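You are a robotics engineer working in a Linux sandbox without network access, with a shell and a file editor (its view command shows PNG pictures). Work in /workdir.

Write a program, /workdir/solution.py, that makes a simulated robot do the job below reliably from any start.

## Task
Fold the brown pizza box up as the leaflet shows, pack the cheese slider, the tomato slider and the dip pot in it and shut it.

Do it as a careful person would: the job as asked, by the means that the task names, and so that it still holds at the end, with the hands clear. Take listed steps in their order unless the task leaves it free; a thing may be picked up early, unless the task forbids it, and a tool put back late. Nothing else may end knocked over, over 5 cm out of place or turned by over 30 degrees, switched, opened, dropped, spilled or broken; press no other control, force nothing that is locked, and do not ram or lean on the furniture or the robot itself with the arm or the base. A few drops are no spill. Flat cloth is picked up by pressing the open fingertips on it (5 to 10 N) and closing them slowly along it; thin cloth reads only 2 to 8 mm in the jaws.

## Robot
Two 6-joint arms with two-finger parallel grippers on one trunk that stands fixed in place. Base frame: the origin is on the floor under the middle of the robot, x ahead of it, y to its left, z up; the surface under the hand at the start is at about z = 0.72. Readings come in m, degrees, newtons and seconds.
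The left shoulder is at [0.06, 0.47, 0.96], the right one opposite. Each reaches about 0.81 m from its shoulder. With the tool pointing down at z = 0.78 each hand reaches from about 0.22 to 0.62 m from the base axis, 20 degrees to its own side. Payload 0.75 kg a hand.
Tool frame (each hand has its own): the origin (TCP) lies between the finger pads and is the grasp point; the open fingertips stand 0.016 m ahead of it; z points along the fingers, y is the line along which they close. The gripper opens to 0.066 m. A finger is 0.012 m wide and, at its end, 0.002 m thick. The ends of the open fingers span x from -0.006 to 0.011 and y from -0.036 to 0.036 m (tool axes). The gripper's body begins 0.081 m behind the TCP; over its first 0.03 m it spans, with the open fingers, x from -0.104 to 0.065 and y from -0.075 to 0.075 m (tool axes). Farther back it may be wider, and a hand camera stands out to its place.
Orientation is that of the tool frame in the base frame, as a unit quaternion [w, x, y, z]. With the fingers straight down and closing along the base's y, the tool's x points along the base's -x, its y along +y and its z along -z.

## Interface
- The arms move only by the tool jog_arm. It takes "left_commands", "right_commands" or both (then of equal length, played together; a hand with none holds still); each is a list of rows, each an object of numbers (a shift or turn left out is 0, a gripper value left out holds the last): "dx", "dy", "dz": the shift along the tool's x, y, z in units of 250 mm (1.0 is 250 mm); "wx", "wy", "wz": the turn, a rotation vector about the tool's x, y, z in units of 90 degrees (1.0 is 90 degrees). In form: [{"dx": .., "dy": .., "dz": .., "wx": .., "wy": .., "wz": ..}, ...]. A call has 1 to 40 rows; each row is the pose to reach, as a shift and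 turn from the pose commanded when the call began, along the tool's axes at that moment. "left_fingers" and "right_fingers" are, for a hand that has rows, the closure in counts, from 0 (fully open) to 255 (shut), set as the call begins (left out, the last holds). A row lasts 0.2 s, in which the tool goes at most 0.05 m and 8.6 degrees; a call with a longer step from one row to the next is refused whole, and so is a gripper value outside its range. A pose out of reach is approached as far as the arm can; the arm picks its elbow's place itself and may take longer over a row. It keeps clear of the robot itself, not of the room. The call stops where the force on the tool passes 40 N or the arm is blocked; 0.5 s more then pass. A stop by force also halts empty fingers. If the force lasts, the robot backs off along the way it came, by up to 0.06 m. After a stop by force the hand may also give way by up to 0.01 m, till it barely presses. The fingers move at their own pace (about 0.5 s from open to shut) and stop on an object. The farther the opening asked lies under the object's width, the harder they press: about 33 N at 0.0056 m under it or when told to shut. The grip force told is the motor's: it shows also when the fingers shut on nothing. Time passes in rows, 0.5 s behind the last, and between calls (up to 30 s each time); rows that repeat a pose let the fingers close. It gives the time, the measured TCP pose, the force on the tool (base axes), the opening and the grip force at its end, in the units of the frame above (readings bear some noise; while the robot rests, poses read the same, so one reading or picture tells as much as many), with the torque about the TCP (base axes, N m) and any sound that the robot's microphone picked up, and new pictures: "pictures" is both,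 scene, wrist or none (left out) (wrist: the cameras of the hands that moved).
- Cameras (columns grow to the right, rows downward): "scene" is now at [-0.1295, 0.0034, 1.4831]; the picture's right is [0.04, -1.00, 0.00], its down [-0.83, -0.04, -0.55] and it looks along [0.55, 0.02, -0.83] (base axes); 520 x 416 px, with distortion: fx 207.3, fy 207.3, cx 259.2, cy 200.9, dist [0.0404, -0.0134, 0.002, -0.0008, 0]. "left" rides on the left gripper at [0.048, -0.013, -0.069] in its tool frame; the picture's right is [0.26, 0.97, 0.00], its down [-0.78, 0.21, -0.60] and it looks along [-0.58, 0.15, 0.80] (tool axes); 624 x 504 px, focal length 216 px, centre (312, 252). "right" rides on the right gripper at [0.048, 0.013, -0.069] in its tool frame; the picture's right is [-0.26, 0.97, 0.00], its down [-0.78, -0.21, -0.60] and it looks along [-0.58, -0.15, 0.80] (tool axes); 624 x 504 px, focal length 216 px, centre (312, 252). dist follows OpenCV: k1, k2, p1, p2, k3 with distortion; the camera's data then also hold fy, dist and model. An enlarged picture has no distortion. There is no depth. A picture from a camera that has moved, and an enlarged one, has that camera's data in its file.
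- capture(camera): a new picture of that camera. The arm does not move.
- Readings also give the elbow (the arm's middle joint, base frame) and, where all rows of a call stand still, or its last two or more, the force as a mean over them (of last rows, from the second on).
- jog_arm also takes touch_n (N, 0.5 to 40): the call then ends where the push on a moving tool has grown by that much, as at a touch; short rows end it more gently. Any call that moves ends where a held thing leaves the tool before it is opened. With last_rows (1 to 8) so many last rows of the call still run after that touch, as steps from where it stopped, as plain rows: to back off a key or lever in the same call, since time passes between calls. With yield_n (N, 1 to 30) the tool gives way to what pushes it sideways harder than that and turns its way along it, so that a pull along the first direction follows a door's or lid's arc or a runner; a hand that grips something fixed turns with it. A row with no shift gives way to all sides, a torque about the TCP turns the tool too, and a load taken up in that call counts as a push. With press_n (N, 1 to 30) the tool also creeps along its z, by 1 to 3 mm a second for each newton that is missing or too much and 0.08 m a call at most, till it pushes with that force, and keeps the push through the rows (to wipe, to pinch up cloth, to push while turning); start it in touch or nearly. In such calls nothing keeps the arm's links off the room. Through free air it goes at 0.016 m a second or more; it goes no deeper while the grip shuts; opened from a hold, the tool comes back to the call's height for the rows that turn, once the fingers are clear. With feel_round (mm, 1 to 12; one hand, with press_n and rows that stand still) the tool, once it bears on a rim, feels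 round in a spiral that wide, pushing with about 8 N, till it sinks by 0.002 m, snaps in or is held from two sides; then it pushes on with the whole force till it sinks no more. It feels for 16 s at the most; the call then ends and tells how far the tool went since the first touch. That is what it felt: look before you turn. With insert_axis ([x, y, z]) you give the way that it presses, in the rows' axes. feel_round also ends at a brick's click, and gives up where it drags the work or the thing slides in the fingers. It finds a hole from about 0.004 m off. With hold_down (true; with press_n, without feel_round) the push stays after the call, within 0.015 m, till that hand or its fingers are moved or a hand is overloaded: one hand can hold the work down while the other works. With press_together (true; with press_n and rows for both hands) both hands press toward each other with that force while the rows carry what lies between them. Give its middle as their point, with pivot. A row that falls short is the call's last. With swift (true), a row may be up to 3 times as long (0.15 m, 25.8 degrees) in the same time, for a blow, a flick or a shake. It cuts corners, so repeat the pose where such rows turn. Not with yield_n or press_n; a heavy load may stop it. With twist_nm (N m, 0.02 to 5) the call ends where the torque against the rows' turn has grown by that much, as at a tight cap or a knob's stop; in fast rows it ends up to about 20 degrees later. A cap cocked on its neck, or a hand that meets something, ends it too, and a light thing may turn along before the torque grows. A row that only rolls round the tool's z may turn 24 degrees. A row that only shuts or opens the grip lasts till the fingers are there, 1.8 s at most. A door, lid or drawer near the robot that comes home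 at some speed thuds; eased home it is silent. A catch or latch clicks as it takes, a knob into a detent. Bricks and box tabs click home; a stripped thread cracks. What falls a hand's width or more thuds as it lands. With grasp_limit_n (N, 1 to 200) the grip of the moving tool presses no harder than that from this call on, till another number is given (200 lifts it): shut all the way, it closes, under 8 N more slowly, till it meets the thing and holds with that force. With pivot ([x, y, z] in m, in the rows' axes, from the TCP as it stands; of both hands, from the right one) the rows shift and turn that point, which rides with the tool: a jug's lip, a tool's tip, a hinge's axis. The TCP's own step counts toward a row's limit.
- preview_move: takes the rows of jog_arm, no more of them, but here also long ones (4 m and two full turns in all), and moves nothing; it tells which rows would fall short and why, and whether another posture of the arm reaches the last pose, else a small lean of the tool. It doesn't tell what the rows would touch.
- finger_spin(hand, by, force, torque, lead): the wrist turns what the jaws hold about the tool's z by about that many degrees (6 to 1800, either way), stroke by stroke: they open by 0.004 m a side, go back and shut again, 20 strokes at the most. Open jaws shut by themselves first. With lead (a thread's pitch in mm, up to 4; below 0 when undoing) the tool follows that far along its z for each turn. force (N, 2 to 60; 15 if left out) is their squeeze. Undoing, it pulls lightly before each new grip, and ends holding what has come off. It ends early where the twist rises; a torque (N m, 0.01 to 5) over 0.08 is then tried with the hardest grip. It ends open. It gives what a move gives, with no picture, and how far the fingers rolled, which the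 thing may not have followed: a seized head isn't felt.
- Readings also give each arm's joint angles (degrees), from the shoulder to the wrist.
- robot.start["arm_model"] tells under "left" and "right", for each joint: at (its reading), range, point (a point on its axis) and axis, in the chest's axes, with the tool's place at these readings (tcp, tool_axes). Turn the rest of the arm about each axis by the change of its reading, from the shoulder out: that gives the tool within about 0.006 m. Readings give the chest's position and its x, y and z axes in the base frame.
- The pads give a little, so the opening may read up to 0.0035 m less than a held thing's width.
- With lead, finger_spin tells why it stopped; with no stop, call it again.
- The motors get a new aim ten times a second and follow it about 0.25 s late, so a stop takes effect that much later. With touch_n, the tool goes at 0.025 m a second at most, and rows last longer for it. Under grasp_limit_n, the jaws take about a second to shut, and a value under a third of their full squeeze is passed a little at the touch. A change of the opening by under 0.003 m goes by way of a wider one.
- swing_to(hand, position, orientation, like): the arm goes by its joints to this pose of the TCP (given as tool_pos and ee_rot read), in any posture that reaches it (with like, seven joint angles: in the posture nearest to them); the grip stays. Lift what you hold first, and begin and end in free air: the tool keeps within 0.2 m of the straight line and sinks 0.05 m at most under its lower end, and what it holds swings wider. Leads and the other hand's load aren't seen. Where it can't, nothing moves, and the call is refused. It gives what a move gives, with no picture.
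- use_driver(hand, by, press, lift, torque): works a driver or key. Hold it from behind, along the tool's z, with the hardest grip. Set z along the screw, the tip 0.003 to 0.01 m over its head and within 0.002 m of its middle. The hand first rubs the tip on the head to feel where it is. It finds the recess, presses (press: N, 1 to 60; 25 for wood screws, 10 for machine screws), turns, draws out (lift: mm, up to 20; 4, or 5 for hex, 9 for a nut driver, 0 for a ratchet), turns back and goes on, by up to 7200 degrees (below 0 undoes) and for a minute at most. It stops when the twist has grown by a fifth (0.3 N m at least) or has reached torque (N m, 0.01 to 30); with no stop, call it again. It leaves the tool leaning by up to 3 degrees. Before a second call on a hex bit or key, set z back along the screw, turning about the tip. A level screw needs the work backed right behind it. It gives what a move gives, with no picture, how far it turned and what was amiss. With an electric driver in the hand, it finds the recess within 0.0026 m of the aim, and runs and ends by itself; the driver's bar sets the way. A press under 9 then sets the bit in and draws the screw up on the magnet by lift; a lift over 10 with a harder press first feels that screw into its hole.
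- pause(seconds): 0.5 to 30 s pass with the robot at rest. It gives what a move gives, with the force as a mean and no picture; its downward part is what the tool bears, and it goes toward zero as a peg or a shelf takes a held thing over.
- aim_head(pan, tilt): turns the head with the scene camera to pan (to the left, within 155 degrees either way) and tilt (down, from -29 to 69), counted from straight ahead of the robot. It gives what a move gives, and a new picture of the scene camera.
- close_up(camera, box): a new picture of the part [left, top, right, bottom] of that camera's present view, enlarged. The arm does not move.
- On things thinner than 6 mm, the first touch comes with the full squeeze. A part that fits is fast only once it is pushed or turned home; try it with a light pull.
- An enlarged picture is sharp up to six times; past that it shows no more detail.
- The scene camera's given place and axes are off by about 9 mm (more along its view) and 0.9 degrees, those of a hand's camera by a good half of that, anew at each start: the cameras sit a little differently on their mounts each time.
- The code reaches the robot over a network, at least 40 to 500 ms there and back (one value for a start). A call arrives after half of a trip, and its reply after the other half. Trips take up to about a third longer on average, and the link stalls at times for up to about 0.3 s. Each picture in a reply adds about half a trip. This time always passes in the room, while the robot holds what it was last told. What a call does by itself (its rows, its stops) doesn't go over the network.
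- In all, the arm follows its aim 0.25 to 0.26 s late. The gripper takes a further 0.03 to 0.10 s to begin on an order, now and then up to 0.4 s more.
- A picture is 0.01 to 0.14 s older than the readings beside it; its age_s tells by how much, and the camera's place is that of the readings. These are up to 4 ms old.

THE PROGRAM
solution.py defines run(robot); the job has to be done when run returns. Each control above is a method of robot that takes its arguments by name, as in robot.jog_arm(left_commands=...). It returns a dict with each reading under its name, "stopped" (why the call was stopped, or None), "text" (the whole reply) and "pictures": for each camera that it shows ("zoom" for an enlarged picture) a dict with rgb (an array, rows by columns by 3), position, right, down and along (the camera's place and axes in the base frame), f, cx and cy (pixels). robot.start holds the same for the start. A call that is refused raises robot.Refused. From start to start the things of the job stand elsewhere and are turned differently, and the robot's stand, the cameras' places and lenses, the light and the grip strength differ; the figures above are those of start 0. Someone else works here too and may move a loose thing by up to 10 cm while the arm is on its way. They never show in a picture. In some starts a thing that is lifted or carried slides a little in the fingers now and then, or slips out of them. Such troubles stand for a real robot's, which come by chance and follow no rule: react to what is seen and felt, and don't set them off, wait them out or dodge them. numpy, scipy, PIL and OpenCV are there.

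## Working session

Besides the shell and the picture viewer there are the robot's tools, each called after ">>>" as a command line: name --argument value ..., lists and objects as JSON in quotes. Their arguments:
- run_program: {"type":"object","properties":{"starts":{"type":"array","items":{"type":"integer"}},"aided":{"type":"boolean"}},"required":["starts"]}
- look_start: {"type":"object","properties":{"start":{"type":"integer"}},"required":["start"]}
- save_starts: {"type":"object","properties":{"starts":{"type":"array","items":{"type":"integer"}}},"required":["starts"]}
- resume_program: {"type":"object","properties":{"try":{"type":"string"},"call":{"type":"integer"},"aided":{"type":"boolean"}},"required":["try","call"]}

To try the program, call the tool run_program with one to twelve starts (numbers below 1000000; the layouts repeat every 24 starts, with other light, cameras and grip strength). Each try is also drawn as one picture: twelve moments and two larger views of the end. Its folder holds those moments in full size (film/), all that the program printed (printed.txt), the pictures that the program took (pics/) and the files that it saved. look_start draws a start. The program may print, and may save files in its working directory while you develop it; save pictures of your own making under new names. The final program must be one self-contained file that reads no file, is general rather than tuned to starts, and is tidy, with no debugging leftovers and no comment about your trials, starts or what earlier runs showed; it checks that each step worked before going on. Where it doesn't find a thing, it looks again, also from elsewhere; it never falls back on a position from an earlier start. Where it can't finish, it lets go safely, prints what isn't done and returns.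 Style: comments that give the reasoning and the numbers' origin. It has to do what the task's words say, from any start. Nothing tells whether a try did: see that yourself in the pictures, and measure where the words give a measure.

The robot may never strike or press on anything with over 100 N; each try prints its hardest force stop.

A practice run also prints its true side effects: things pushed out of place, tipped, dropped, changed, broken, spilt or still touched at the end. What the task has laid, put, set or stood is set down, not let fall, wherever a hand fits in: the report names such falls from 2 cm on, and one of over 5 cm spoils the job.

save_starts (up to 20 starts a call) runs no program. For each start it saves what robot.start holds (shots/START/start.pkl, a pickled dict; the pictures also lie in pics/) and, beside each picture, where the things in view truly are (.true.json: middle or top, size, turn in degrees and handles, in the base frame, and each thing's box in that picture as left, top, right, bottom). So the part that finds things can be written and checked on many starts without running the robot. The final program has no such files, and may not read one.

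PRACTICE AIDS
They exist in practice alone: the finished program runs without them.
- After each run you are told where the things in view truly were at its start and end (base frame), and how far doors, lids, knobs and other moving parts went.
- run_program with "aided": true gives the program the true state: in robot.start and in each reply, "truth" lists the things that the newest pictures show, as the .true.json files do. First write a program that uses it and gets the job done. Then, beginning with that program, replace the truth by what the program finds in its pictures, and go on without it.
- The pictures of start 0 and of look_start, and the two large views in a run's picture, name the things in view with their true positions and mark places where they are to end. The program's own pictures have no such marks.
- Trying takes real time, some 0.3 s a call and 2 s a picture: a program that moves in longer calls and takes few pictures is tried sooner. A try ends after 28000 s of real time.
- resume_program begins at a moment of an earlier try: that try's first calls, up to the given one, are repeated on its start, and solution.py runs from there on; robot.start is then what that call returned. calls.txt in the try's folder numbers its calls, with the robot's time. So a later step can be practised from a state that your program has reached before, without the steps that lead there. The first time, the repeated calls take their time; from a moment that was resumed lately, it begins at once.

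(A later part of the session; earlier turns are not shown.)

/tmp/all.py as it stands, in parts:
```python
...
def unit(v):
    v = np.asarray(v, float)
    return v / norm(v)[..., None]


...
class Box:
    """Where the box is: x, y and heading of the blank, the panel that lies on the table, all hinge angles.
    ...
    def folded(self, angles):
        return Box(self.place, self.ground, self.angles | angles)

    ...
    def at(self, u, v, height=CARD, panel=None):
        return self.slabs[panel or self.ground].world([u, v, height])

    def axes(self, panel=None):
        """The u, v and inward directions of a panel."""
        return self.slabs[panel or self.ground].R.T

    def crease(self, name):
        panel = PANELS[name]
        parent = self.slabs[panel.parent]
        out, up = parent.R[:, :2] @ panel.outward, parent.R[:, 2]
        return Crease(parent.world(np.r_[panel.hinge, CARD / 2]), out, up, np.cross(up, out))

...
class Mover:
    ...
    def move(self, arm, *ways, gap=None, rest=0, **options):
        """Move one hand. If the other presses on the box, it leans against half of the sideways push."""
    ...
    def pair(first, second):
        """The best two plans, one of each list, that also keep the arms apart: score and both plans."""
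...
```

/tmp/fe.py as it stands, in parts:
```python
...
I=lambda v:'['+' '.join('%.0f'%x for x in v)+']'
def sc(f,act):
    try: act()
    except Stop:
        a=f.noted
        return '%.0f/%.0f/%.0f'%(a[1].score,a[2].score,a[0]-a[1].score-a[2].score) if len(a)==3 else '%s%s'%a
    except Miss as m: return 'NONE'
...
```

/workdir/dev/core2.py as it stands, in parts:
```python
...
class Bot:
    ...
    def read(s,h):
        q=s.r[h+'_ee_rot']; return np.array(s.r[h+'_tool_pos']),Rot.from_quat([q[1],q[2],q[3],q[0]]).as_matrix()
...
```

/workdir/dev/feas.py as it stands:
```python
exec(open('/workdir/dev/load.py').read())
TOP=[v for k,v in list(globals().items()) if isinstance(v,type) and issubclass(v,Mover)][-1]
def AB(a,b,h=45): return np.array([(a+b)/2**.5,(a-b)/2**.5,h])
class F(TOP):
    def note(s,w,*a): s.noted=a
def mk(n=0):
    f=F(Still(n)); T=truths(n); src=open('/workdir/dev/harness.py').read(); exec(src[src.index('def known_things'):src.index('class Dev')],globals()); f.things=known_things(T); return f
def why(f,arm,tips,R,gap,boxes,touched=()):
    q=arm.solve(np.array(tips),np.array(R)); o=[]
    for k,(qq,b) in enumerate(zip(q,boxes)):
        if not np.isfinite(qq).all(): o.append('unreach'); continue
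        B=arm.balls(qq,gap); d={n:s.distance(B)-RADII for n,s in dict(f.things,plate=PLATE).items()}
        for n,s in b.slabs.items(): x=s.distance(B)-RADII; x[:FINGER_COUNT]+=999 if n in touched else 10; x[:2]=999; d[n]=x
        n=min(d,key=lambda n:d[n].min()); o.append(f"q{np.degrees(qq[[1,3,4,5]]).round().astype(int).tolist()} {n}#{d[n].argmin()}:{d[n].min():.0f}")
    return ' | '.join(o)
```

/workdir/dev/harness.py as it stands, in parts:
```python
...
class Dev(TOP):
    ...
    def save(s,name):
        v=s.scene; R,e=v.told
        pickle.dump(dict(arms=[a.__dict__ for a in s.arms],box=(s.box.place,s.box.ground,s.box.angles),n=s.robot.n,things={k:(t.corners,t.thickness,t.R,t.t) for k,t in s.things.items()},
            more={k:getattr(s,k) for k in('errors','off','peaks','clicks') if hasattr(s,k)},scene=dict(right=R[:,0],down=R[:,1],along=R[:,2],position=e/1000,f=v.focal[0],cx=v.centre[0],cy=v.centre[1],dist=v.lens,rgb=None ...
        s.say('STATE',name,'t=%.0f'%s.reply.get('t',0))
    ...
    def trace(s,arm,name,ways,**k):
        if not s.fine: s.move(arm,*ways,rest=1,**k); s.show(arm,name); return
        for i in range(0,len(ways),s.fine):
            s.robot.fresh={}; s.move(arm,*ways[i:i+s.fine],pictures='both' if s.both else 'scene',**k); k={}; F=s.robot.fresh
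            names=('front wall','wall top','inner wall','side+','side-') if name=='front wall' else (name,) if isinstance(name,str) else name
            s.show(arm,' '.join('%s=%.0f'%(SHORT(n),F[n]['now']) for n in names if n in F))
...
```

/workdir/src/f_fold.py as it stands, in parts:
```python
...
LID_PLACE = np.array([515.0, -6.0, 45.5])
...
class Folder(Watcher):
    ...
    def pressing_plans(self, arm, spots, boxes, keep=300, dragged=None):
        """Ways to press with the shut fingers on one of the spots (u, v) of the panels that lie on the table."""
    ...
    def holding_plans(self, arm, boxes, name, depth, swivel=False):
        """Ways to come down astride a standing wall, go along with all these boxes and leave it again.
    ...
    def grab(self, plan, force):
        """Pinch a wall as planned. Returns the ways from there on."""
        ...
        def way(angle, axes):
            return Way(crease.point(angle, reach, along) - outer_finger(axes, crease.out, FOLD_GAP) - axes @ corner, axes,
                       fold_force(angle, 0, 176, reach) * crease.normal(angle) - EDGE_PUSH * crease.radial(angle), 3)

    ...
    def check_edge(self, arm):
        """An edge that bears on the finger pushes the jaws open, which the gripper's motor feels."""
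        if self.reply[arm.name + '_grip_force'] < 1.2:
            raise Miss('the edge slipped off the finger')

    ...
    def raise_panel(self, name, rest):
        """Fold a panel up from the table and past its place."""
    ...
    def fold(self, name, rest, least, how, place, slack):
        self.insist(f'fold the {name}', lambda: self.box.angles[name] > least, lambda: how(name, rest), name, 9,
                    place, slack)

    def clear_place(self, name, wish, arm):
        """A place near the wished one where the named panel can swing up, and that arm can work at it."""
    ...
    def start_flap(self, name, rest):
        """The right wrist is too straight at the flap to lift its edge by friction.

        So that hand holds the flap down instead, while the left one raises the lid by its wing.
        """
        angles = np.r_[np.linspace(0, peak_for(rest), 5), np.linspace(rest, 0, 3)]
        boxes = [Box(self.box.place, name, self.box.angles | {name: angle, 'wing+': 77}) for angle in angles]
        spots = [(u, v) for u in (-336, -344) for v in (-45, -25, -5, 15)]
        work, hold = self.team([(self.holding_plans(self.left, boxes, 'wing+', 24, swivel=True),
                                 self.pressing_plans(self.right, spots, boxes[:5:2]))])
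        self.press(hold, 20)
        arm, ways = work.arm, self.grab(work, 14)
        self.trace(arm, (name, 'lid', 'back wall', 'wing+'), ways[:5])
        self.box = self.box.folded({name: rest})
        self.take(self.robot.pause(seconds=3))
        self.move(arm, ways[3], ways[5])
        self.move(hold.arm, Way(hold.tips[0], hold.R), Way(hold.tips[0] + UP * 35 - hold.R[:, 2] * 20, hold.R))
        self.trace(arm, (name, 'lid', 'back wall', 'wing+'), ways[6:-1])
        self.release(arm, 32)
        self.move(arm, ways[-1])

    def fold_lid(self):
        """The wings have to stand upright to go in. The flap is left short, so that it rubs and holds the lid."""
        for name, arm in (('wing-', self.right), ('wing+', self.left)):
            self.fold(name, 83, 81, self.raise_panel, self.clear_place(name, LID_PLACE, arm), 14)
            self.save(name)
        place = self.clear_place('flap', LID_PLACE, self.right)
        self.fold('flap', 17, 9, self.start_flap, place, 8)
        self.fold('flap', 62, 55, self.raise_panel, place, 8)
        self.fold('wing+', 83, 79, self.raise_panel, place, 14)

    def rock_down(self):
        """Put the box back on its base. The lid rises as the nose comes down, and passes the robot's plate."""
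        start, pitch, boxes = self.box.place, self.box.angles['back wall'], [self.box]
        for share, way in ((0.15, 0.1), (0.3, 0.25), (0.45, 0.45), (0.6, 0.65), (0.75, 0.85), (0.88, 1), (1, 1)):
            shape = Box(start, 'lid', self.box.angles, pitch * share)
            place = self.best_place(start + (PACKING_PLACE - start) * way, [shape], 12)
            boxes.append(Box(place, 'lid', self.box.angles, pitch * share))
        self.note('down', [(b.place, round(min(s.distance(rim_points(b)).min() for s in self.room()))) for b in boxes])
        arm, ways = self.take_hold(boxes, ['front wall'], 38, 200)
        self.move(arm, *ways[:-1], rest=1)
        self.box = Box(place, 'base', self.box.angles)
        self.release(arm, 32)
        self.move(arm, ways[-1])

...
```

```bash
cd /workdir; cut -c1-190 runs/055_start48/log.txt | tail -150
```

```text
303   tabs r tip [89 -6 9] err [1 0 -1] ff [0 0 -18] F [2 -0 11] gap 8.8 grip 9.3
311    L [0.87] [318 -174 47] b IW=99 WT=80 | err [-1.6 -1.7  0.1] BE-+3 W-+6 top-5
311 STATE tabs t=753
311 hold 28 right
316   pinch r tip [90 8 29] err [2 -1 1] ff [0 0 0] F [2 -1 4] gap 8.5 grip 33.4
318   ('back wall', 'lid', 'back ear+', 'side+', 'side-', 'front wall', 'inner wall') r tip [-135 7 181] err [2 -2 2] ff [0 0 0] F [1 -1 2] gap 8.7 grip 33.0
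327    L [0.75, 0.09, 0.2, 0.0] [518 -5 46] l BE+=90 BE-=90 BW=36 | err [-4.5  1.4 -0.2] W-+7 top-6
327 STATE up t=806
327 team 85 apart 55: r 29 at [-232 -124] z [29 23] | l 26 at [-232 63] z [-29 -38]
335   lift r tip [-238 -109 29] err [-2 1 1] ff [-0 12 -5] F [-1 -19 3] gap 43.0 grip 7.8
340   wing- r tip [-231 -90 17] err [1 20 -3] ff [-0 6 -1] F [3 -3 -5] gap 41.1 grip 0.8
340 miss fold the wing- the edge slipped off the finger
346    L [0.76] [516 -2 47] l BW=33 W-=35 | err [-3.4  2.1 -0.1] W--5 top-6
346 team 87 apart 60: r 30 at [-232 -124] z [29 23] | l 27 at [-187 63] z [-4 -47]
354   wing- r tip [-233 -90 26] err [-1 7 -3] ff [0 2 1] F [3 -4 -5] gap 41.1 grip 1.4
355   wing- r tip [-233 -38 24] err [-1 10 -3] ff [0 4 -6] F [0 -4 4] gap 41.2 grip 1.4
363    L [0.88] [517 -4 46] l W-=94 | err [-4.7  1.8 -0.2] W--4 top-5
363 STATE wing- t=898
363 team 69 apart 31: l 17 at [-216 124] z [-29 -24] | r 22 at [-236 -28] z [59 -14]
371   lift l tip [-208 117 13] err [3 8 -15] ff [0 -12 -5] F [-3 14 -5] gap 42.0 grip 6.5
372   lift l tip [-199 109 32] err [12 -1 -10] ff [0 -12 -5] F [-5 6 -5] gap 41.0 grip 2.7
377   wing+ l tip [-212 109 18] err [4 -0 -2] ff [0 -6 -1] F [1 8 -2] gap 41.6 grip 3.4
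378   wing+ l tip [-212 46 29] err [4 -3 0] ff [-0 -4 -6] F [1 9 6] gap 40.6 grip 0.0
386    L [0.9] [518 -4 46] l W+=89 | err [-2.5  1.5 -0.1] BW+3 L-3 top-5
386 STATE wing+ t=969
386 team 65 apart 89: l 9 at [-243 106] z [-22 -22] | r 27 at [-336 -25] z [43 38]
394   pinch l tip [-251 96 17] err [2 -0 -3] ff [0 0 0] F [2 4 5] gap 2.3 grip 13.2
395   F=0 L=-0 BW=33 W+=81 l tip [-251 96 17] err [2 -0 -3] ff [0 0 0] F [3 4 5] gap 2.3 grip 13.4
396   F=2 L=-5 BW=33 W+=78 l tip [-251 97 20] err [6 1 -13] ff [0 0 0] F [-1 -3 -8] gap 2.3 grip 12.8
397   F=8 L=-5 BW=33 W+=78 l tip [-254 97 28] err [10 1 -15] ff [0 0 0] F [-1 -4 -10] gap 2.3 grip 13.3
398   F=15 L=-5 BW=33 W+=79 l tip [-259 97 37] err [13 1 -16] ff [0 0 0] F [3 3 -8] gap 2.7 grip 14.8
399   F=24 L=-5 BW=34 W+=81 l tip [-267 97 46] err [15 1 -14] ff [0 0 0] F [7 11 -5] gap 2.9 grip 15.0
403   F=10 L=-5 BW=34 W+=77 l tip [-258 97 29] err [-2 1 -1] ff [0 0 0] F [-1 -0 1] gap 2.3 grip 13.4
404   F=10 L=-3 BW=32 W+=77 l tip [-253 95 20] err [-1 -1 -0] ff [0 0 0] F [1 3 4] gap 2.3 grip 13.2
412    L [0.78] [516 -1 47] l dz 6 F=10 L=-3 W+=77 | err [-2.5  2.1 -0.2] FW+6 top-4
412 hold 29 right
418   pinch r tip [49 3 111] err [2 -4 -0] ff [0 0 0] F [1 -0 1] gap 9.2 grip 18.2
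426    L [0.8] [518 -5 45] l dz 4  | err [-2.8  1.4 -0.3] FW+6 FE-+3 top-3
426 team 70 apart 64: l 13 at [-251 106] z [-14 -22] | r 27 at [-344 -5] z [41 37]
434   pinch l tip [-254 96 21] err [2 -1 0] ff [0 0 0] F [4 6 6] gap 2.3 grip 14.4
435   F=0 L=-2 BW=34 W+=81 l tip [-254 96 21] err [2 -1 0] ff [0 0 0] F [3 6 6] gap 2.3 grip 14.3
436   F=4 L=-6 BW=32 W+=80 l tip [-256 96 27] err [5 0 -5] ff [0 0 0] F [1 2 -6] gap 2.3 grip 13.7
437   F=9 L=-6 BW=32 W+=79 l tip [-259 97 32] err [9 0 -10] ff [0 0 0] F [1 1 -8] gap 2.3 grip 14.4
438   F=17 L=-5 BW=33 W+=79 l tip [-264 97 41] err [11 0 -9] ff [0 0 0] F [7 10 -5] gap 2.7 grip 15.3
439   F=21 L=-5 BW=33 W+=82 l tip [-268 96 46] err [17 -1 -12] ff [0 0 0] F [8 13 -4] gap 2.9 grip 16.2
443   F=9 L=-5 BW=33 W+=77 l tip [-261 95 31] err [-1 -1 1] ff [0 0 0] F [-2 -2 1] gap 2.3 grip 13.7
444   F=9 L=-4 BW=33 W+=77 l tip [-256 94 23] err [1 -2 3] ff [0 0 0] F [1 3 3] gap 2.3 grip 14.3
452    L [0.8] [517 -2 47] l dz 7  | err [-2.5  1.9 -0.3] FW+6 FE-+3 W--3 top-3
452 team 71 apart 73: l 14 at [-247 106] z [-14 -22] | r 27 at [-336 -25] z [41 31]
460   pinch l tip [-249 97 20] err [4 0 -1] ff [0 0 0] F [7 12 4] gap 2.3 grip 15.0
461   F=1 L=-3 BW=33 W+=79 l tip [-249 96 20] err [4 0 -1] ff [0 0 0] F [7 12 4] gap 2.3 grip 14.4
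462   F=3 L=-5 BW=32 W+=78 l tip [-250 97 24] err [8 1 -9] ff [0 0 0] F [1 -0 -6] gap 2.3 grip 14.3
463   F=10 L=-5 BW=32 W+=78 l tip [-253 97 32] err [11 0 -11] ff [0 0 0] F [2 1 -8] gap 2.3 grip 14.7
464   F=16 L=-5 BW=32 W+=79 l tip [-258 97 39] err [15 0 -14] ff [0 0 0] F [7 9 -4] gap 2.7 grip 15.6
465   F=22 L=-5 BW=32 W+=81 l tip [-263 96 47] err [19 -1 -14] ff [0 0 0] F [8 10 -5] gap 2.9 grip 16.8
469   F=9 L=-5 BW=33 W+=77 l tip [-253 97 28] err [4 0 -2] ff [0 0 0] F [-1 -2 1] gap 2.2 grip 14.1
470   F=9 L=-3 BW=32 W+=77 l tip [-250 96 21] err [3 -1 1] ff [0 0 0] F [2 3 4] gap 2.3 grip 14.5
478    L [0.81] [517 2 48] l dz 5 FE+=90 | err [-3.4  2.7  0. ] FW+8 FE+-4 W+-3 FE-+5 top-3
478 hold 29 right
484   pinch r tip [47 -12 110] err [2 -8 -3] ff [0 0 0] F [-3 -0 2] gap 9.7 grip 15.2
492    L [0.78] [517 -9 45] l dz 3  | err [-3.   2.6 -0.1] FW+7 FE+-4 top-3
492 team 70 apart 91: l 14 at [-248 106] z [-17 -22] | r 26 at [-344 -25] z [51 32]
500   pinch l tip [-257 96 17] err [-1 -0 -3] ff [0 0 0] F [4 10 4] gap 2.3 grip 14.2
501   F=0 L=-2 BW=33 W+=79 l tip [-257 96 17] err [-1 -0 -3] ff [0 0 0] F [5 10 4] gap 2.3 grip 14.3
502   F=2 L=-5 BW=33 W+=78 l tip [-257 97 20] err [4 0 -12] ff [0 0 0] F [-1 -2 -7] gap 2.3 grip 14.7
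503   F=11 L=-5 BW=33 W+=79 l tip [-262 96 30] err [5 -0 -12] ff [0 0 0] F [2 2 -8] gap 2.5 grip 15.1
504   F=19 L=-5 BW=34 W+=81 l tip [-267 95 38] err [8 -1 -12] ff [0 0 0] F [8 13 -3] gap 2.9 grip 15.3
505   F=21 L=-5 BW=34 W+=83 l tip [-269 95 41] err [16 -2 -17] ff [0 0 0] F [7 11 -4] gap 3.1 grip 13.5
509   F=8 L=-5 BW=33 W+=74 l tip [-262 94 31] err [-2 -3 1] ff [0 0 0] F [-0 -0 1] gap 2.3 grip 12.8
510   F=8 L=-5 BW=33 W+=77 l tip [-258 93 20] err [-2 -3 -1] ff [0 0 0] F [-1 -1 1] gap 2.3 grip 12.8
518    L [0.83] [517 -8 46] l dz 6  | err [-2.3  1.7 -0.3] FW+4 FE+-4 FE-+6 top-4
518 team 70 apart 100: l 13 at [-249 106] z [-13 -22] | r 27 at [-336 -45] z [53 34]
526   pinch l tip [-251 96 15] err [4 -1 -5] ff [0 0 0] F [2 2 1] gap 2.2 grip 14.5
527   F=1 L=-4 BW=33 W+=77 l tip [-251 95 15] err [4 -1 -5] ff [0 0 0] F [2 3 1] gap 2.2 grip 14.0
528   F=4 L=-5 BW=33 W+=76 l tip [-253 97 20] err [7 0 -12] ff [0 0 0] F [-3 -6 -8] gap 2.3 grip 14.9
529   F=10 L=-5 BW=33 W+=76 l tip [-257 98 29] err [9 1 -13] ff [0 0 0] F [-0 -4 -8] gap 2.3 grip 15.1
530   F=15 L=-5 BW=33 W+=77 l tip [-262 98 37] err [13 2 -15] ff [0 0 0] F [6 8 -5] gap 2.3 grip 15.0
531   F=19 L=-5 BW=33 W+=79 l tip [-266 99 41] err [18 2 -17] ff [0 0 0] F [8 12 -4] gap 2.3 grip 15.0
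535   F=9 L=-5 BW=33 W+=78 l tip [-256 98 22] err [3 2 -7] ff [0 0 0] F [-0 -1 1] gap 2.3 grip 14.8
536   F=9 L=-1 BW=31 W+=78 l tip [-253 98 15] err [2 2 -5] ff [0 0 0] F [-1 -1 4] gap 2.3 grip 14.2
544    L [0.8] [510 -4 47] l BW=31 | err [-4.5  2.7  0.1] FW+6 BW+3 L-3 S--3 W--3 top-3
544 hold 30 right
549   pinch r tip [46 1 113] err [0 -6 0] ff [0 0 0] F [-5 -1 0] gap 9.4 grip 17.8
557    L [0.78] [517 -6 45] l  | err [-3.6  2.4  0. ] FW+7 FE+-3
557 team 73 apart 80: l 15 at [-248 106] z [-17 -22] | r 28 at [-344 -25] z [41 35]
565   pinch l tip [-253 97 20] err [2 0 -1] ff [0 0 0] F [3 5 3] gap 2.3 grip 14.2
566   F=0 L=-2 BW=33 W+=78 l tip [-253 97 20] err [2 0 -1] ff [0 0 0] F [3 5 3] gap 2.3 grip 14.1
567   F=3 L=-5 BW=33 W+=76 l tip [-254 97 23] err [6 1 -9] ff [0 0 0] F [-2 -4 -8] gap 2.3 grip 14.4
568   F=8 L=-5 BW=33 W+=76 l tip [-257 98 30] err [10 1 -12] ff [0 0 0] F [-2 -5 -9] gap 2.5 grip 14.9
569   F=14 L=-5 BW=33 W+=78 l tip [-263 98 39] err [12 2 -12] ff [0 0 0] F [5 7 -4] gap 2.6 grip 15.4
570   F=18 L=-5 BW=33 W+=80 l tip [-267 97 45] err [18 1 -13] ff [0 0 0] F [8 10 -4] gap 2.9 grip 16.2
574   F=9 L=-5 BW=33 W+=77 l tip [-256 97 29] err [3 0 -1] ff [0 0 0] F [-1 -1 1] gap 2.3 grip 14.2
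575   F=9 L=-3 BW=31 W+=77 l tip [-253 96 22] err [2 -0 1] ff [0 0 0] F [0 1 4] gap 2.3 grip 14.4
583    L [0.8] [514 2 47] l dz 5  | err [-3.3  2.6 -0. ] FW+9 FE+-5 FE-+7 W--3
583 hold 29 right
589   pinch r tip [47 -9 110] err [0 -8 -2] ff [0 0 0] F [-10 0 2] gap 9.7 grip 15.3
597    L [0.8] [516 -7 44] l dz 4 BW=33 | err [-3.5  2.1  0.1] FW+8 FE+-4 FE-+8 W--3
597 team 72 apart 83: l 15 at [-247 106] z [-18 -22] | r 27 at [-344 -5] z [37 46]
605   pinch l tip [-256 93 34] err [-2 -4 14] ff [0 0 0] F [3 5 4] gap 4.2 grip 14.0
606   F=0 L=-1 BW=33 W+=88 l tip [-256 93 34] err [-2 -4 14] ff [0 0 0] F [2 4 4] gap 4.2 grip 14.1
607   F=2 L=-4 BW=33 W+=81 l tip [-257 98 35] err [2 1 3] ff [0 0 0] F [0 -1 -6] gap 2.6 grip 12.1
608   F=7 L=-4 BW=33 W+=79 l tip [-261 99 42] err [5 3 -1] ff [0 0 0] F [-0 -1 -9] gap 2.5 grip 12.5
609   F=15 L=-5 BW=33 W+=79 l tip [-268 99 50] err [6 3 -1] ff [0 0 0] F [3 4 -8] gap 2.9 grip 14.0
610   F=22 L=-5 BW=34 W+=80 l tip [-275 98 57] err [9 2 -2] ff [0 0 0] F [6 10 -7] gap 3.0 grip 14.1
614   F=9 L=-4 BW=34 W+=75 l tip [-261 94 43] err [-3 -2 13] ff [0 0 0] F [-0 -2 1] gap 2.3 grip 12.4
615   F=9 L=-4 BW=34 W+=76 l tip [-258 94 36] err [-3 -2 15] ff [0 0 0] F [-2 -1 1] gap 2.3 grip 12.3
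623    L [0.87] [518 -6 46] l dz 6  | err [-1.3  2.2 -0.3] F-4 FE+-4 W+-3
623 team 72 apart 68: l 14 at [-246 106] z [-18 -22] | r 28 at [-336 -25] z [18 29]
631   pinch l tip [-255 97 20] err [-1 0 -0] ff [0 0 0] F [5 7 3] gap 2.2 grip 14.2
632   F=1 L=-3 BW=34 W+=78 l tip [-256 96 20] err [-2 0 -0] ff [0 0 0] F [3 7 3] gap 2.2 grip 14.4
633   F=5 L=-5 BW=33 W+=78 l tip [-257 97 27] err [1 0 -5] ff [0 0 0] F [-2 -1 -7] gap 2.3 grip 14.6
634   F=10 L=-5 BW=33 W+=77 l tip [-260 96 35] err [5 -0 -8] ff [0 0 0] F [2 2 -7] gap 2.3 grip 14.7
635   F=14 L=-5 BW=33 W+=78 l tip [-264 96 42] err [10 -0 -10] ff [0 0 0] F [7 10 -4] gap 2.6 grip 15.9
636   F=19 L=-5 BW=33 W+=80 l tip [-271 97 46] err [12 0 -14] ff [0 0 0] F [9 13 -3] gap 2.6 grip 16.4
640   F=9 L=-5 BW=33 W+=77 l tip [-259 94 30] err [-1 -2 0] ff [0 0 0] F [-1 -1 1] gap 2.2 grip 14.0
641   F=9 L=-5 BW=33 W+=77 l tip [-255 93 22] err [-1 -3 2] ff [0 0 0] F [0 -0 2] gap 2.3 grip 14.5
649    L [0.79] [520 -1 48] l dz 6  | err [-2.8  2.  -0.1] FW+7 FE+-4 FE-+8 W--3
649 hold 29 right
654   pinch r tip [47 -6 117] err [2 -7 3] ff [0 0 0] F [-0 1 1] gap 9.5 grip 16.5
662    L [0.76] [518 -9 45] l dz 3  | err [-3.1  2.4 -0. ] FW+8 FE+-5 FE-+8
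662 team 72 apart 33: l 13 at [-250 106] z [-17 -22] | r 30 at [-344 -5] z [-4 6]
670   pinch l tip [-256 98 20] err [1 1 -1] ff [0 0 0] F [4 7 1] gap 2.2 grip 14.2
671   F=0 L=-2 BW=34 W+=77 l tip [-256 98 20] err [1 1 -1] ff [0 0 0] F [4 7 1] gap 2.2 grip 14.0
672   F=6 L=-5 BW=33 W+=77 l tip [-259 98 27] err [3 1 -5] ff [0 0 0] F [-1 -3 -5] gap 2.3 grip 15.3
673   F=10 L=-5 BW=33 W+=77 l tip [-261 98 31] err [8 2 -10] ff [0 0 0] F [-0 -3 -9] gap 2.5 grip 15.4
674   F=17 L=-5 BW=33 W+=78 l tip [-268 99 39] err [9 3 -11] ff [0 0 0] F [6 7 -4] gap 2.5 grip 15.5
675   F=19 L=-5 BW=33 W+=80 l tip [-270 98 42] err [15 2 -15] ff [0 0 0] F [8 11 -5] gap 2.7 grip 16.1
679   F=9 L=-5 BW=34 W+=77 l tip [-261 99 27] err [0 2 -3] ff [0 0 0] F [-0 -2 1] gap 2.3 grip 14.7
680   F=9 L=-4 BW=32 W+=77 l tip [-259 98 22] err [-1 2 1] ff [0 0 0] F [-1 0 4] gap 2.3 grip 14.2
688    L [0.79] [513 -4 46] l dz 7  | err [-3.   1.8 -0.2] FW+8 FE+-5 W+-3
688 Traceback (most recent call last):
  File "solution.py", line 2209, in run
    try: test(d)
         ~~~~^^^
  File "solution.py", line 2221, in test
    d.fold_lid(); d.save('flap')
    ~~~~~~~~~~^^
  File "solution.py", line 1812, in fold_lid
    self.fold('flap', 17, 9, self.start_flap, place, 8)
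    ~~~~~~~~~^^^^^^^^^^^^^^^^^^^^^^^^^^^^^^^^^^^^^^^^^^
  File "solution.py", line 1717, in fold
    self.insist(f'fold the {name}', lambda: self.box.angles[name] > least, lambda: how(name, rest), name, 9,
    ~~~~~~~~~~~^^^^^^^^^^^^^^^^^^^^^^^^^^^^^^^^^^^^^^^^^^^^^^^^^^^^^^^^^^^^^^^^^^^^^^^^^^^^^^^^^^^^^^^^^^^^^
                place, slack)
                ^^^^^^^^^^^^^
  File "solution.py", line 1221, in insist
    raise GiveUp(f'could not {what}')
<run_path>.GiveUp: could not fold the flap

688 END t=1542 cpu 74
```

```bash
cd /workdir; export OMP_NUM_THREADS=1; head -14 runs/055_start48/log.txt | cut -c1-160; cat > /tmp/fe2.py <<'E'
exec(open('/tmp/fe.py').read().split("for n in map")[0])
f=mk(0); f.__class__=G
for place in((515,-6,45.5),(520,-10,40),(525,0,40),(515,10,45),(530,10,42),(505,0,45),(515,-6,38)):
  f.box=Box(place,'lid',W|{'wing-':91}); o=[]
  for peak in(45,35):
    boxes = [Box(f.box.place, 'flap', f.box.angles | {'flap': angle}) for angle in np.linspace(0,peak,4)]
    P=f.holding_plans(f.right,boxes,'wing-',24); spots = [(u, v) for u in (-336, -346) for v in (30,50,62,72)]
    H=f.pressing_plans(f.left, spots, boxes[::3]); t,a,b=f.pair(P,H)
    o+=[len(P),len(H),'NONE' if a is None else '%.0f/%.0f/%.0f %s tilt %.0f'%(a.score,b.score,t-a.score-b.score,I(f.box.axes()@(b.tips[0]-f.box.at(0,0))),np.degrees(np.arccos(-b.R[2,2])))]
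  print(place,*o,flush=True)
E
python3 /tmp/fe2.py
```

```text
295    L [0.82] [319 -175 47] b BE+=86 BE-=86 FE-=90 FW=90 IW=108 S+=90 S-=90 WT=70 | err [-2.5 -2.1  0.3] BE-+3 W-+4 top-4
295 hold 30 right
300   pinch r tip [89 -5 12] err [1 0 0] ff [0 0 0] F [-3 -1 3] gap 8.2 grip 33.6
301   tabs r tip [90 -5 12] err [2 0 0] ff [0 0 0] F [-2 -0 4] gap 8.8 grip 11.8
302   tabs r tip [90 -6 12] err [2 0 1] ff [0 0 -10] F [-2 -1 11] gap 8.8 grip 11.7
303 | heard: click, click
303   tabs r tip [89 -6 9] err [1 0 -1] ff [0 0 -18] F [2 -0 11] gap 8.8 grip 9.3
311    L [0.87] [318 -174 47] b IW=99 WT=80 | err [-1.6 -1.7  0.1] BE-+3 W-+6 top-5
311 STATE tabs t=753
311 hold 28 right
316   pinch r tip [90 8 29] err [2 -1 1] ff [0 0 0] F [2 -1 4] gap 8.5 grip 33.4
318   ('back wall', 'lid', 'back ear+', 'side+', 'side-', 'front wall', 'inner wall') r tip [-135 7 181] err [2 -2 2] ff [0 0 0] F [1 -1 2] gap 8.7 grip 33.0
327    L [0.75, 0.09, 0.2, 0.0] [518 -5 46] l BE+=90 BE-=90 BW=36 | err [-4.5  1.4 -0.2] W-+7 top-6
327 STATE up t=806
(515, -6, 45.5) 21 0 NONE 30 0 NONE
(520, -10, 40) 6 0 NONE 30 0 NONE
(525, 0, 40) 10 0 NONE 30 0 NONE
(515, 10, 45) 13 0 NONE 30 0 NONE
(530, 10, 42) 9 0 NONE 30 0 NONE
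(505, 0, 45) 8 0 NONE 21 0 NONE
(515, -6, 38) 5 0 NONE 30 0 NONE
```

```bash
cd /workdir; export OMP_NUM_THREADS=1; for s in 48 49 50 51 52 54 55 56 60 62 65 69; do sed -n '1,/STATE up/p' runs/052_start$s/log.txt | grep "L BAD" | cut -c1-170 | sed "s/^/$s: /"; done; python3 - <<'E'
p='src/f_fold.py'; s=open(p).read()
def rep(a,b,cnt=1):
    global s
    assert s.count(a)==cnt,(a,s.count(a)); s=s.replace(a,b)
rep("['_grip_force'] < 1.2" if 0 else "_grip_force'] < 1.2","_grip_force'] < 0.5")
a=s.index("        arm, ways = work.arm, self.grab(work, 14)"); b=s.index("        self.box = self.box.folded({name: rest})")
s=s[:a]+'''        arm, ways, hinge = work.arm, self.grab(work, 10), self.box.crease(name)
        # The box's weight, the crease and the twist in the pinch take about 4.5 N; the stretched arm is soft.
        lifts = [way._replace(force=4.5 * unit(np.cross(hinge.along, way.tip - hinge.middle))) for way in ways[1:5]]
        self.trace(arm, (name, 'lid', 'back wall', 'wing+'), lifts)
'''+s[b:]
rep("self.move(arm, ways[3], ways[5])","self.move(arm, ways[5])")
a=s.index("        for name, arm in (('wing-', self.right)"); b=s.index("    def rock_down(")
s=s[:a]+'''        steps = [('wing-', 83, 81, self.raise_panel, self.right, 14), ('wing+', 78, 68, self.raise_panel, self.left, 14),
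                 ('flap', 20, 11, self.start_flap, self.right, 12), ('flap', 62, 55, self.raise_panel, self.right, 9),
                 ('wing+', 83, 81, self.raise_panel, self.left, 14)]        # it has been bent back as a handle
        for name, rest, least, how, arm, slack in steps:
            self.fold(name, rest, least, how, self.clear_place(name, LID_PLACE, arm), slack)
            self.save(name + str(rest))

'''+s[b:]
rep("'wing+': 77})","'wing+': 74})")
open(p,'w').write(s)
E
cat > /tmp/fe2.py <<'E'
exec(open('/tmp/fe.py').read().split("for n in map")[0])
f=mk(0); f.__class__=G
for place in((515,-6,45.5),(508,-6,45.5),(520,-12,46),(516,2,48),(517,-9,43)):
  f.box=Box(place,'lid',W|{'wing-':91,'wing+':84}); o=[sc(f,lambda:f.start_flap('flap',20))]; w=f.noted[1]
  if w is not None: h=f.box.crease('flap'); o+=[I(f.box.axes()@(10*unit(np.cross(h.along,w.tips[5]-h.middle))))]
  f.box=f.box.folded({'flap':20,'wing+':74}); o+=['|',sc(f,lambda:f.raise_panel('flap',62))]
  f.box=f.box.folded({'flap':72}); o+=['| w+',sc(f,lambda:f.raise_panel('wing+',83))]
  print(place,*o,flush=True)
E
python3 /tmp/fe2.py
```

```text
48: 306    L BAD [0.68, 0.1, 0.21, 0.03] [502 -26 46] l BE+=90 BE-=90 BW=35 FE-=87 FW=53 IW=61 S-=87 WT=53 | err [-4.2  0.8 -0.2] FW+34 W+-3 FE-+3 top+28
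49: 84    L BAD [0.6, 0.6] [303 -196 49] b  | err [ 1.1 -1.5 -0.1] S-+79
49: 167    L BAD [0.78] [370 -233 41] b BE+=-13 FE+=-13 S+=87 | err [ 1.7 -1.2 -0.1] BE++10
49: 346    L BAD [0.64] [315 -175 48] b FW=90 IW=109 S+=90 S-=90 WT=70 | err [-1.6 -0.3  0.3] L+3 top-44
49: 356    L BAD [0.79] [315 -175 48] b  | err [ 0.1 -1.9 -0.1] top-19
49: 367    L BAD [0.71] [315 -175 48] b  | err [ 0.1 -2.8  0.1] BE-+3 W-+3 top-19
49: 383    L BAD [0.65, 0.07, 0.24, 0.03] [533 -15 42] l dz 27 BE+=90 BE-=90 BW=46 FE+=88 FE-=87 FW=53 IW=61 S+=88 S-=86 WT=54 | err [-9.8 -9.   0. ] FW+36 BW-11 W-+5 top+13
50: 355    L BAD [0.73, 0.1, 0.21, 0.01] [505 -31 42] l dz 5 BE+=90 BE-=90 BW=36 FE+=88 FE-=88 FW=53 IW=63 S-=87 WT=53 | err [-2.5 -3.3 -0.2] FW+35 W+-4 FE-+3 W-+6 top+27
51: 370    L BAD [0.68, 0.13, 0.26, 0.03] [500 -22 44] l BE+=90 BE-=90 BW=36 FE-=88 FW=53 IW=62 S-=87 WT=52 | err [-1.4  0.4 -0.1] FW+34 W-+8 top+32
52: 478    L BAD [0.7, 0.06, 0.18, 0.01] [503 -28 43] l BE+=90 BE-=90 BW=37 FE-=88 FW=53 IW=62 WT=53 | err [-1.5 -0.5 -0.3] FW+36 W+-4 W-+7 top+27
54: 141    L BAD [0.82] [371 -214 41] b BE+=-14 FE+=-14 S+=88 | err [-0.2 -0.8  0.2] BE++15 top+3
56: 121    L BAD [0.86] [372 -215 41] b  | err [-2.1  0.4 -0. ] S++3 BE+-21 W-+3
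56: 157    L BAD [0.81] [369 -215 41] b BE+=-13 FE+=-13 S+=87 | err [-1.  -1.6  0.2] BE++12 top+3
56: 381    L BAD [0.66, 0.07, 0.16, 0.04] [504 -22 44] l BE+=90 BE-=90 BW=37 FW=53 IW=64 S+=88 S-=87 WT=51 | err [-0.6 -2.  -0.1] FW+36 W-+6 top+28
62: 324    L BAD [0.69, 0.07, 0.21, 0.01] [503 -26 42] l BE+=90 BE-=90 BW=35 FW=53 IW=64 WT=53 | err [-0.7 -1.7 -0.3] FW+37 W+-4 top+32
65: 391    L BAD [0.7, 0.12, 0.21, 0.11] [517 -15 44] l dz 23 BE-=90 BW=46 FE+=88 FE-=88 FW=53 IW=63 WT=54 | err [-7.8 -9.9  0. ] FW+36 BW-10 W-+8 top+27
(515, -6, 45.5) -0/27/30 [-9 -0 5] | 16/23/30 | w+ 13/30/30
(508, -6, 45.5) -2/29/30 [-8 0 5] | 10/22/30 | w+ 12/26/29
(520, -12, 46) 7/26/30 [-9 0 5] | 26/16/30 | w+ 16/29/30
(516, 2, 48) 9/27/30 [-9 -0 5] | 25/20/30 | w+ 17/30/30
(517, -9, 43) 9/29/30 [-9 -0 5] | 24/9/30 | w+ 16/30/30
```

```bash
cd /workdir; ls; wc -l src/*.py dev/*.py; ls runs | tail -20
```

```text
dev
pics
runs
shots
solution.py
src
start0
v
   120 src/a_head.py
    99 src/b_box.py
   138 src/c_arm.py
   262 src/d_motion.py
   535 src/e_vision.py
   679 src/f_fold.py
   241 src/g_pack.py
    17 src/z_run.py
     9 dev/build.py
    19 dev/cal1.py
    38 dev/cal2.py
    32 dev/cal3.py
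   225 dev/core1.py
   246 dev/core2.py
    42 dev/crash.py
    41 dev/dry.py
    13 dev/e1.py
    31 dev/e2.py
    21 dev/e3.py
    20 dev/e4.py
    17 dev/e5.py
    33 dev/e6.py
    21 dev/e7.py
    22 dev/e8.py
    15 dev/feas.py
    58 dev/fing.py
    40 dev/fit0.py
    14 dev/fr.py
    18 dev/geo1.py
    21 dev/geo2.py
    22 dev/geo3.py
   138 dev/harness.py
    40 dev/kin.py
    21 dev/lay.py
    55 dev/lib0.py
    14 dev/load.py
    12 dev/mk.py
    13 dev/mont.py
     7 dev/rec.py
    24 dev/shot.py
    16 dev/stiff.py
    13 dev/t1.py
     8 dev/t2.py
    13 dev/t3.py
     5 dev/t4.py
    39 dev/t5.py
     9 dev/t6.py
    23 dev/v1.py
    17 dev/vis0.py
  3576 total
051_start9
052_start48
052_start49
052_start50
052_start51
052_start52
052_start54
052_start55
052_start56
052_start60
052_start62
052_start65
052_start69
053_start1
053_start13
053_start15
053_start16
053_start17
054_start48
055_start48
```

```bash
cd /workdir; cat src/a_head.py src/b_box.py
```

```text
"""Fold the pizza box, pack it and shut it.

Lengths are in mm, forces in N; hinge angles and leans are in degrees, joint angles in radians.
"""
import heapq
import itertools
import re
from collections import namedtuple
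from functools import cached_property

import cv2
import numpy as np
from scipy.ndimage import map_coordinates
from scipy.spatial.transform import Rotation

TABLE = 720.0
UP = np.array([0.0, 0.0, 1.0])
NO_FORCE = np.zeros(3)


class GiveUp(Exception):
    """A step cannot be finished."""


class Miss(Exception):
    """One attempt at a step went wrong."""


# ---------------------------------------------------------------- geometry

def norm(v):
    return np.linalg.norm(v, axis=-1)


def unit(v):
    v = np.asarray(v, float)
    return v / norm(v)[..., None]


def cos(degrees):
    return np.cos(np.radians(degrees))


def sin(degrees):
    return np.sin(np.radians(degrees))


def rot(axis, angle):
    """Rotations about the x, y or z axis (0, 1, 2) by any array of angles."""
    R = np.zeros(np.shape(angle) + (3, 3))
    i, j = (axis + 1) % 3, (axis + 2) % 3
    R[..., axis, axis] = 1
    R[..., i, i] = R[..., j, j] = np.cos(angle)
    R[..., j, i] = np.sin(angle)
    R[..., i, j] = -np.sin(angle)
    return R


def turn(vector):
    return cv2.Rodrigues(np.asarray(vector, float))[0]


def about(axis, degrees):
    """Rotations about a unit vector by any array of angles."""
    K = np.cross(np.eye(3), axis)
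    return np.eye(3) + np.multiply.outer(sin(degrees), K) + np.multiply.outer(1 - cos(degrees), K @ K)


def turn_vector(R):
    return Rotation.from_matrix(R).as_rotvec()


def frame(z, y):
    """Axes with this z, and with y as near to the given one as it can be."""
    z = unit(z)
    y = unit(y - z * np.sum(y * z, axis=-1, keepdims=True))
    return np.stack([np.cross(y, z), y, z], axis=-1)


def polygon_sides(corners):
    """Outward normals and offsets of a convex polygon's sides."""
    run = np.roll(corners, -1, axis=0) - corners
    normals = unit(np.c_[run[:, 1], -run[:, 0]])
    normals *= np.sign(np.sum(normals * (corners - corners.mean(0)), axis=1))[:, None]
    return normals, np.sum(normals * corners, axis=1)


class Slab:
    """A convex polygon with a thickness, lying on the x-y plane of the axes R at t."""

    def __init__(self, corners, thickness, R=np.eye(3), t=np.zeros(3), sides=None):
        self.corners, self.thickness, self.R, self.t = np.asarray(corners, float), thickness, R, t
        self.normals, self.offsets = sides or polygon_sides(self.corners)

    def world(self, points):
        return np.asarray(points, float) @ self.R.T + self.t

    def distance(self, points, sideways=False):
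        """Negative inside: how far it is to the nearest face, or to the nearest side."""
        p = (points - self.t) @ self.R
        aside = (p[..., :2] @ self.normals.T - self.offsets).max(-1)
        above = abs(p[..., 2] - self.thickness / 2) - self.thickness / 2
        outside = np.hypot(np.maximum(aside, 0), np.maximum(above, 0))
        return np.where(outside > 0, outside, aside if sideways else np.maximum(aside, above))

    def range_along(self, eye, rays):
        """How far each ray from the eye goes before it enters the slab; inf for a miss."""
        normals = np.r_[np.c_[self.normals, 0 * self.offsets], [UP, -UP]]
        room = np.r_[self.offsets, self.thickness, 0] - normals @ ((eye - self.t) @ self.R)
        rate = rays @ self.R @ normals.T
        crossing = room / np.where(abs(rate) < 1e-9, 1e-9, rate)
        enters = np.where(rate <= -1e-9, crossing, 0).max(-1)
        leaves = np.where(rate > -1e-9, crossing, np.inf).min(-1)
        return np.where(enters < leaves, enters, np.inf)


def rectangle(x0, x1, y0, y1):
    return [(x0, y0), (x1, y0), (x1, y1), (x0, y1)]


# ---------------------------------------------------------------- the box
# The flat blank, measured in pictures of it: u runs from the middle of the base to the front wall,
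# v to the left of that. A '+' or '-' in a panel's name is the sign of its v.

CARD = 3.0
Panel = namedtuple('Panel', 'parent hinge outward reach corners')


def mirrored(half):
    return half + [(u, -v) for u, v in reversed(half)]


def make_panels():
    panels = {
        'base': Panel(None, None, None, 0, rectangle(-91.7, 91.5, -96.5, 96.5)),
        'front wall': Panel('base', (91.5, 0), (1, 0), 55.0, rectangle(91.5, 146.5, -98, 98)),
        'wall top': Panel('front wall', (146.5, 0), (1, 0), 6.8, rectangle(146.5, 153.3, -94, 94)),
        'inner wall': Panel('wall top', (153.3, 0), (1, 0), 51.5, rectangle(153.3, 204.8, -94, 94)),
        'back wall': Panel('base', (-91.7, 0), (-1, 0), 55.2, rectangle(-146.9, -91.7, -98, 98)),
        'lid': Panel('back wall', (-146.9, 0), (-1, 0), 172.9, rectangle(-319.8, -146.9, -92, 92)),
        'flap': Panel('lid', (-319.8, 0), (-1, 0), 47.2, mirrored([(-319.8, 88), (-367, 78)])),
    }
    for s, tag in ((1, '+'), (-1, '-')):
        panels['side' + tag] = Panel('base', (0, s * 96.5), (0, s), 55.2,
                                     rectangle(-88.2, 88.2, s * 96.5, s * 151.7))
        for e, end in ((1, 'front'), (-1, 'back')):
            ear = [(88.2, 99), (147, 99), (147, 140), (129, 150.2), (88.2, 150.2)]
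            panels[f'{end} ear{tag}'] = Panel('side' + tag, (e * 88.2, s * 124.6), (e, 0), 58.8,
                                              [(e * u, s * v) for u, v in ear])
        wing = [(-150, 92), (-158, 108), (-172, 121), (-204, 135.6), (-292, 135.6), (-312, 92)]
        panels['wing' + tag] = Panel('lid', (-248, s * 92), (0, s), 43.6, [(u, s * v) for u, v in wing])
    return panels


PANELS = make_panels()
SIDES = {name: polygon_sides(np.array(p.corners, float)) for name, p in PANELS.items()}


class Crease(namedtuple('Crease', 'middle out up along')):
    """A crease in the room: its panel starts out along 'out' and folds toward 'up'."""

    def radial(self, angle):
        return self.out * cos(angle) + self.up * sin(angle)

    def normal(self, angle):
        return self.radial(angle + 90)

    def point(self, angle, radius, along=0.0):
        """A point on the panel's outer face."""
        return self.middle + self.radial(angle) * radius - self.normal(angle) * CARD / 2 + self.along * along


class Box:
    """Where the box is: x, y and heading of the blank, the panel that lies on the table, all hinge angles.

    While it is carried, 'tip' turns all of it nose down about the back wall's foot.
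    """

    def __init__(self, place, ground='base', angles=None, tip=0.0):
        self.place = np.array(place, float)
        self.ground = ground
        self.angles = dict.fromkeys(PANELS, 0.0) | (angles or {})
        flat = {'base': (np.eye(3), np.zeros(3))}
        for name, panel in PANELS.items():
            if panel.parent:
                hinge = np.r_[panel.hinge, CARD / 2]
                fold = turn(np.array([panel.outward[1], -panel.outward[0], 0]) * np.radians(self.angles[name]))
                R, t = flat[panel.parent]
                flat[name] = R @ fold, t + R @ (hinge - fold @ hinge)
        heading, foot = rot(2, np.radians(self.place[2])), np.r_[PANELS['back wall'].hinge, CARD / 2]
        tipped = heading @ rot(1, np.radians(tip))
        R0 = tipped @ flat[ground][0].T
        t0 = np.r_[self.place[:2], TABLE] + (heading - tipped) @ foot - R0 @ flat[ground][1]
        self.slabs = {name: Slab(PANELS[name].corners, CARD, R0 @ R, t0 + R0 @ t, SIDES[name])
                      for name, (R, t) in flat.items()}

    def folded(self, angles):
        return Box(self.place, self.ground, self.angles | angles)

    def moved(self, place):
        return Box(place, self.ground, self.angles)

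    def at(self, u, v, height=CARD, panel=None):
        return self.slabs[panel or self.ground].world([u, v, height])

    def axes(self, panel=None):
        """The u, v and inward directions of a panel."""
        return self.slabs[panel or self.ground].R.T

    def crease(self, name):
        panel = PANELS[name]
        parent = self.slabs[panel.parent]
        out, up = parent.R[:, :2] @ panel.outward, parent.R[:, 2]
        return Crease(parent.world(np.r_[panel.hinge, CARD / 2]), out, up, np.cross(up, out))

    def solids(self, *but):
        return [slab for name, slab in self.slabs.items() if name not in but]
```

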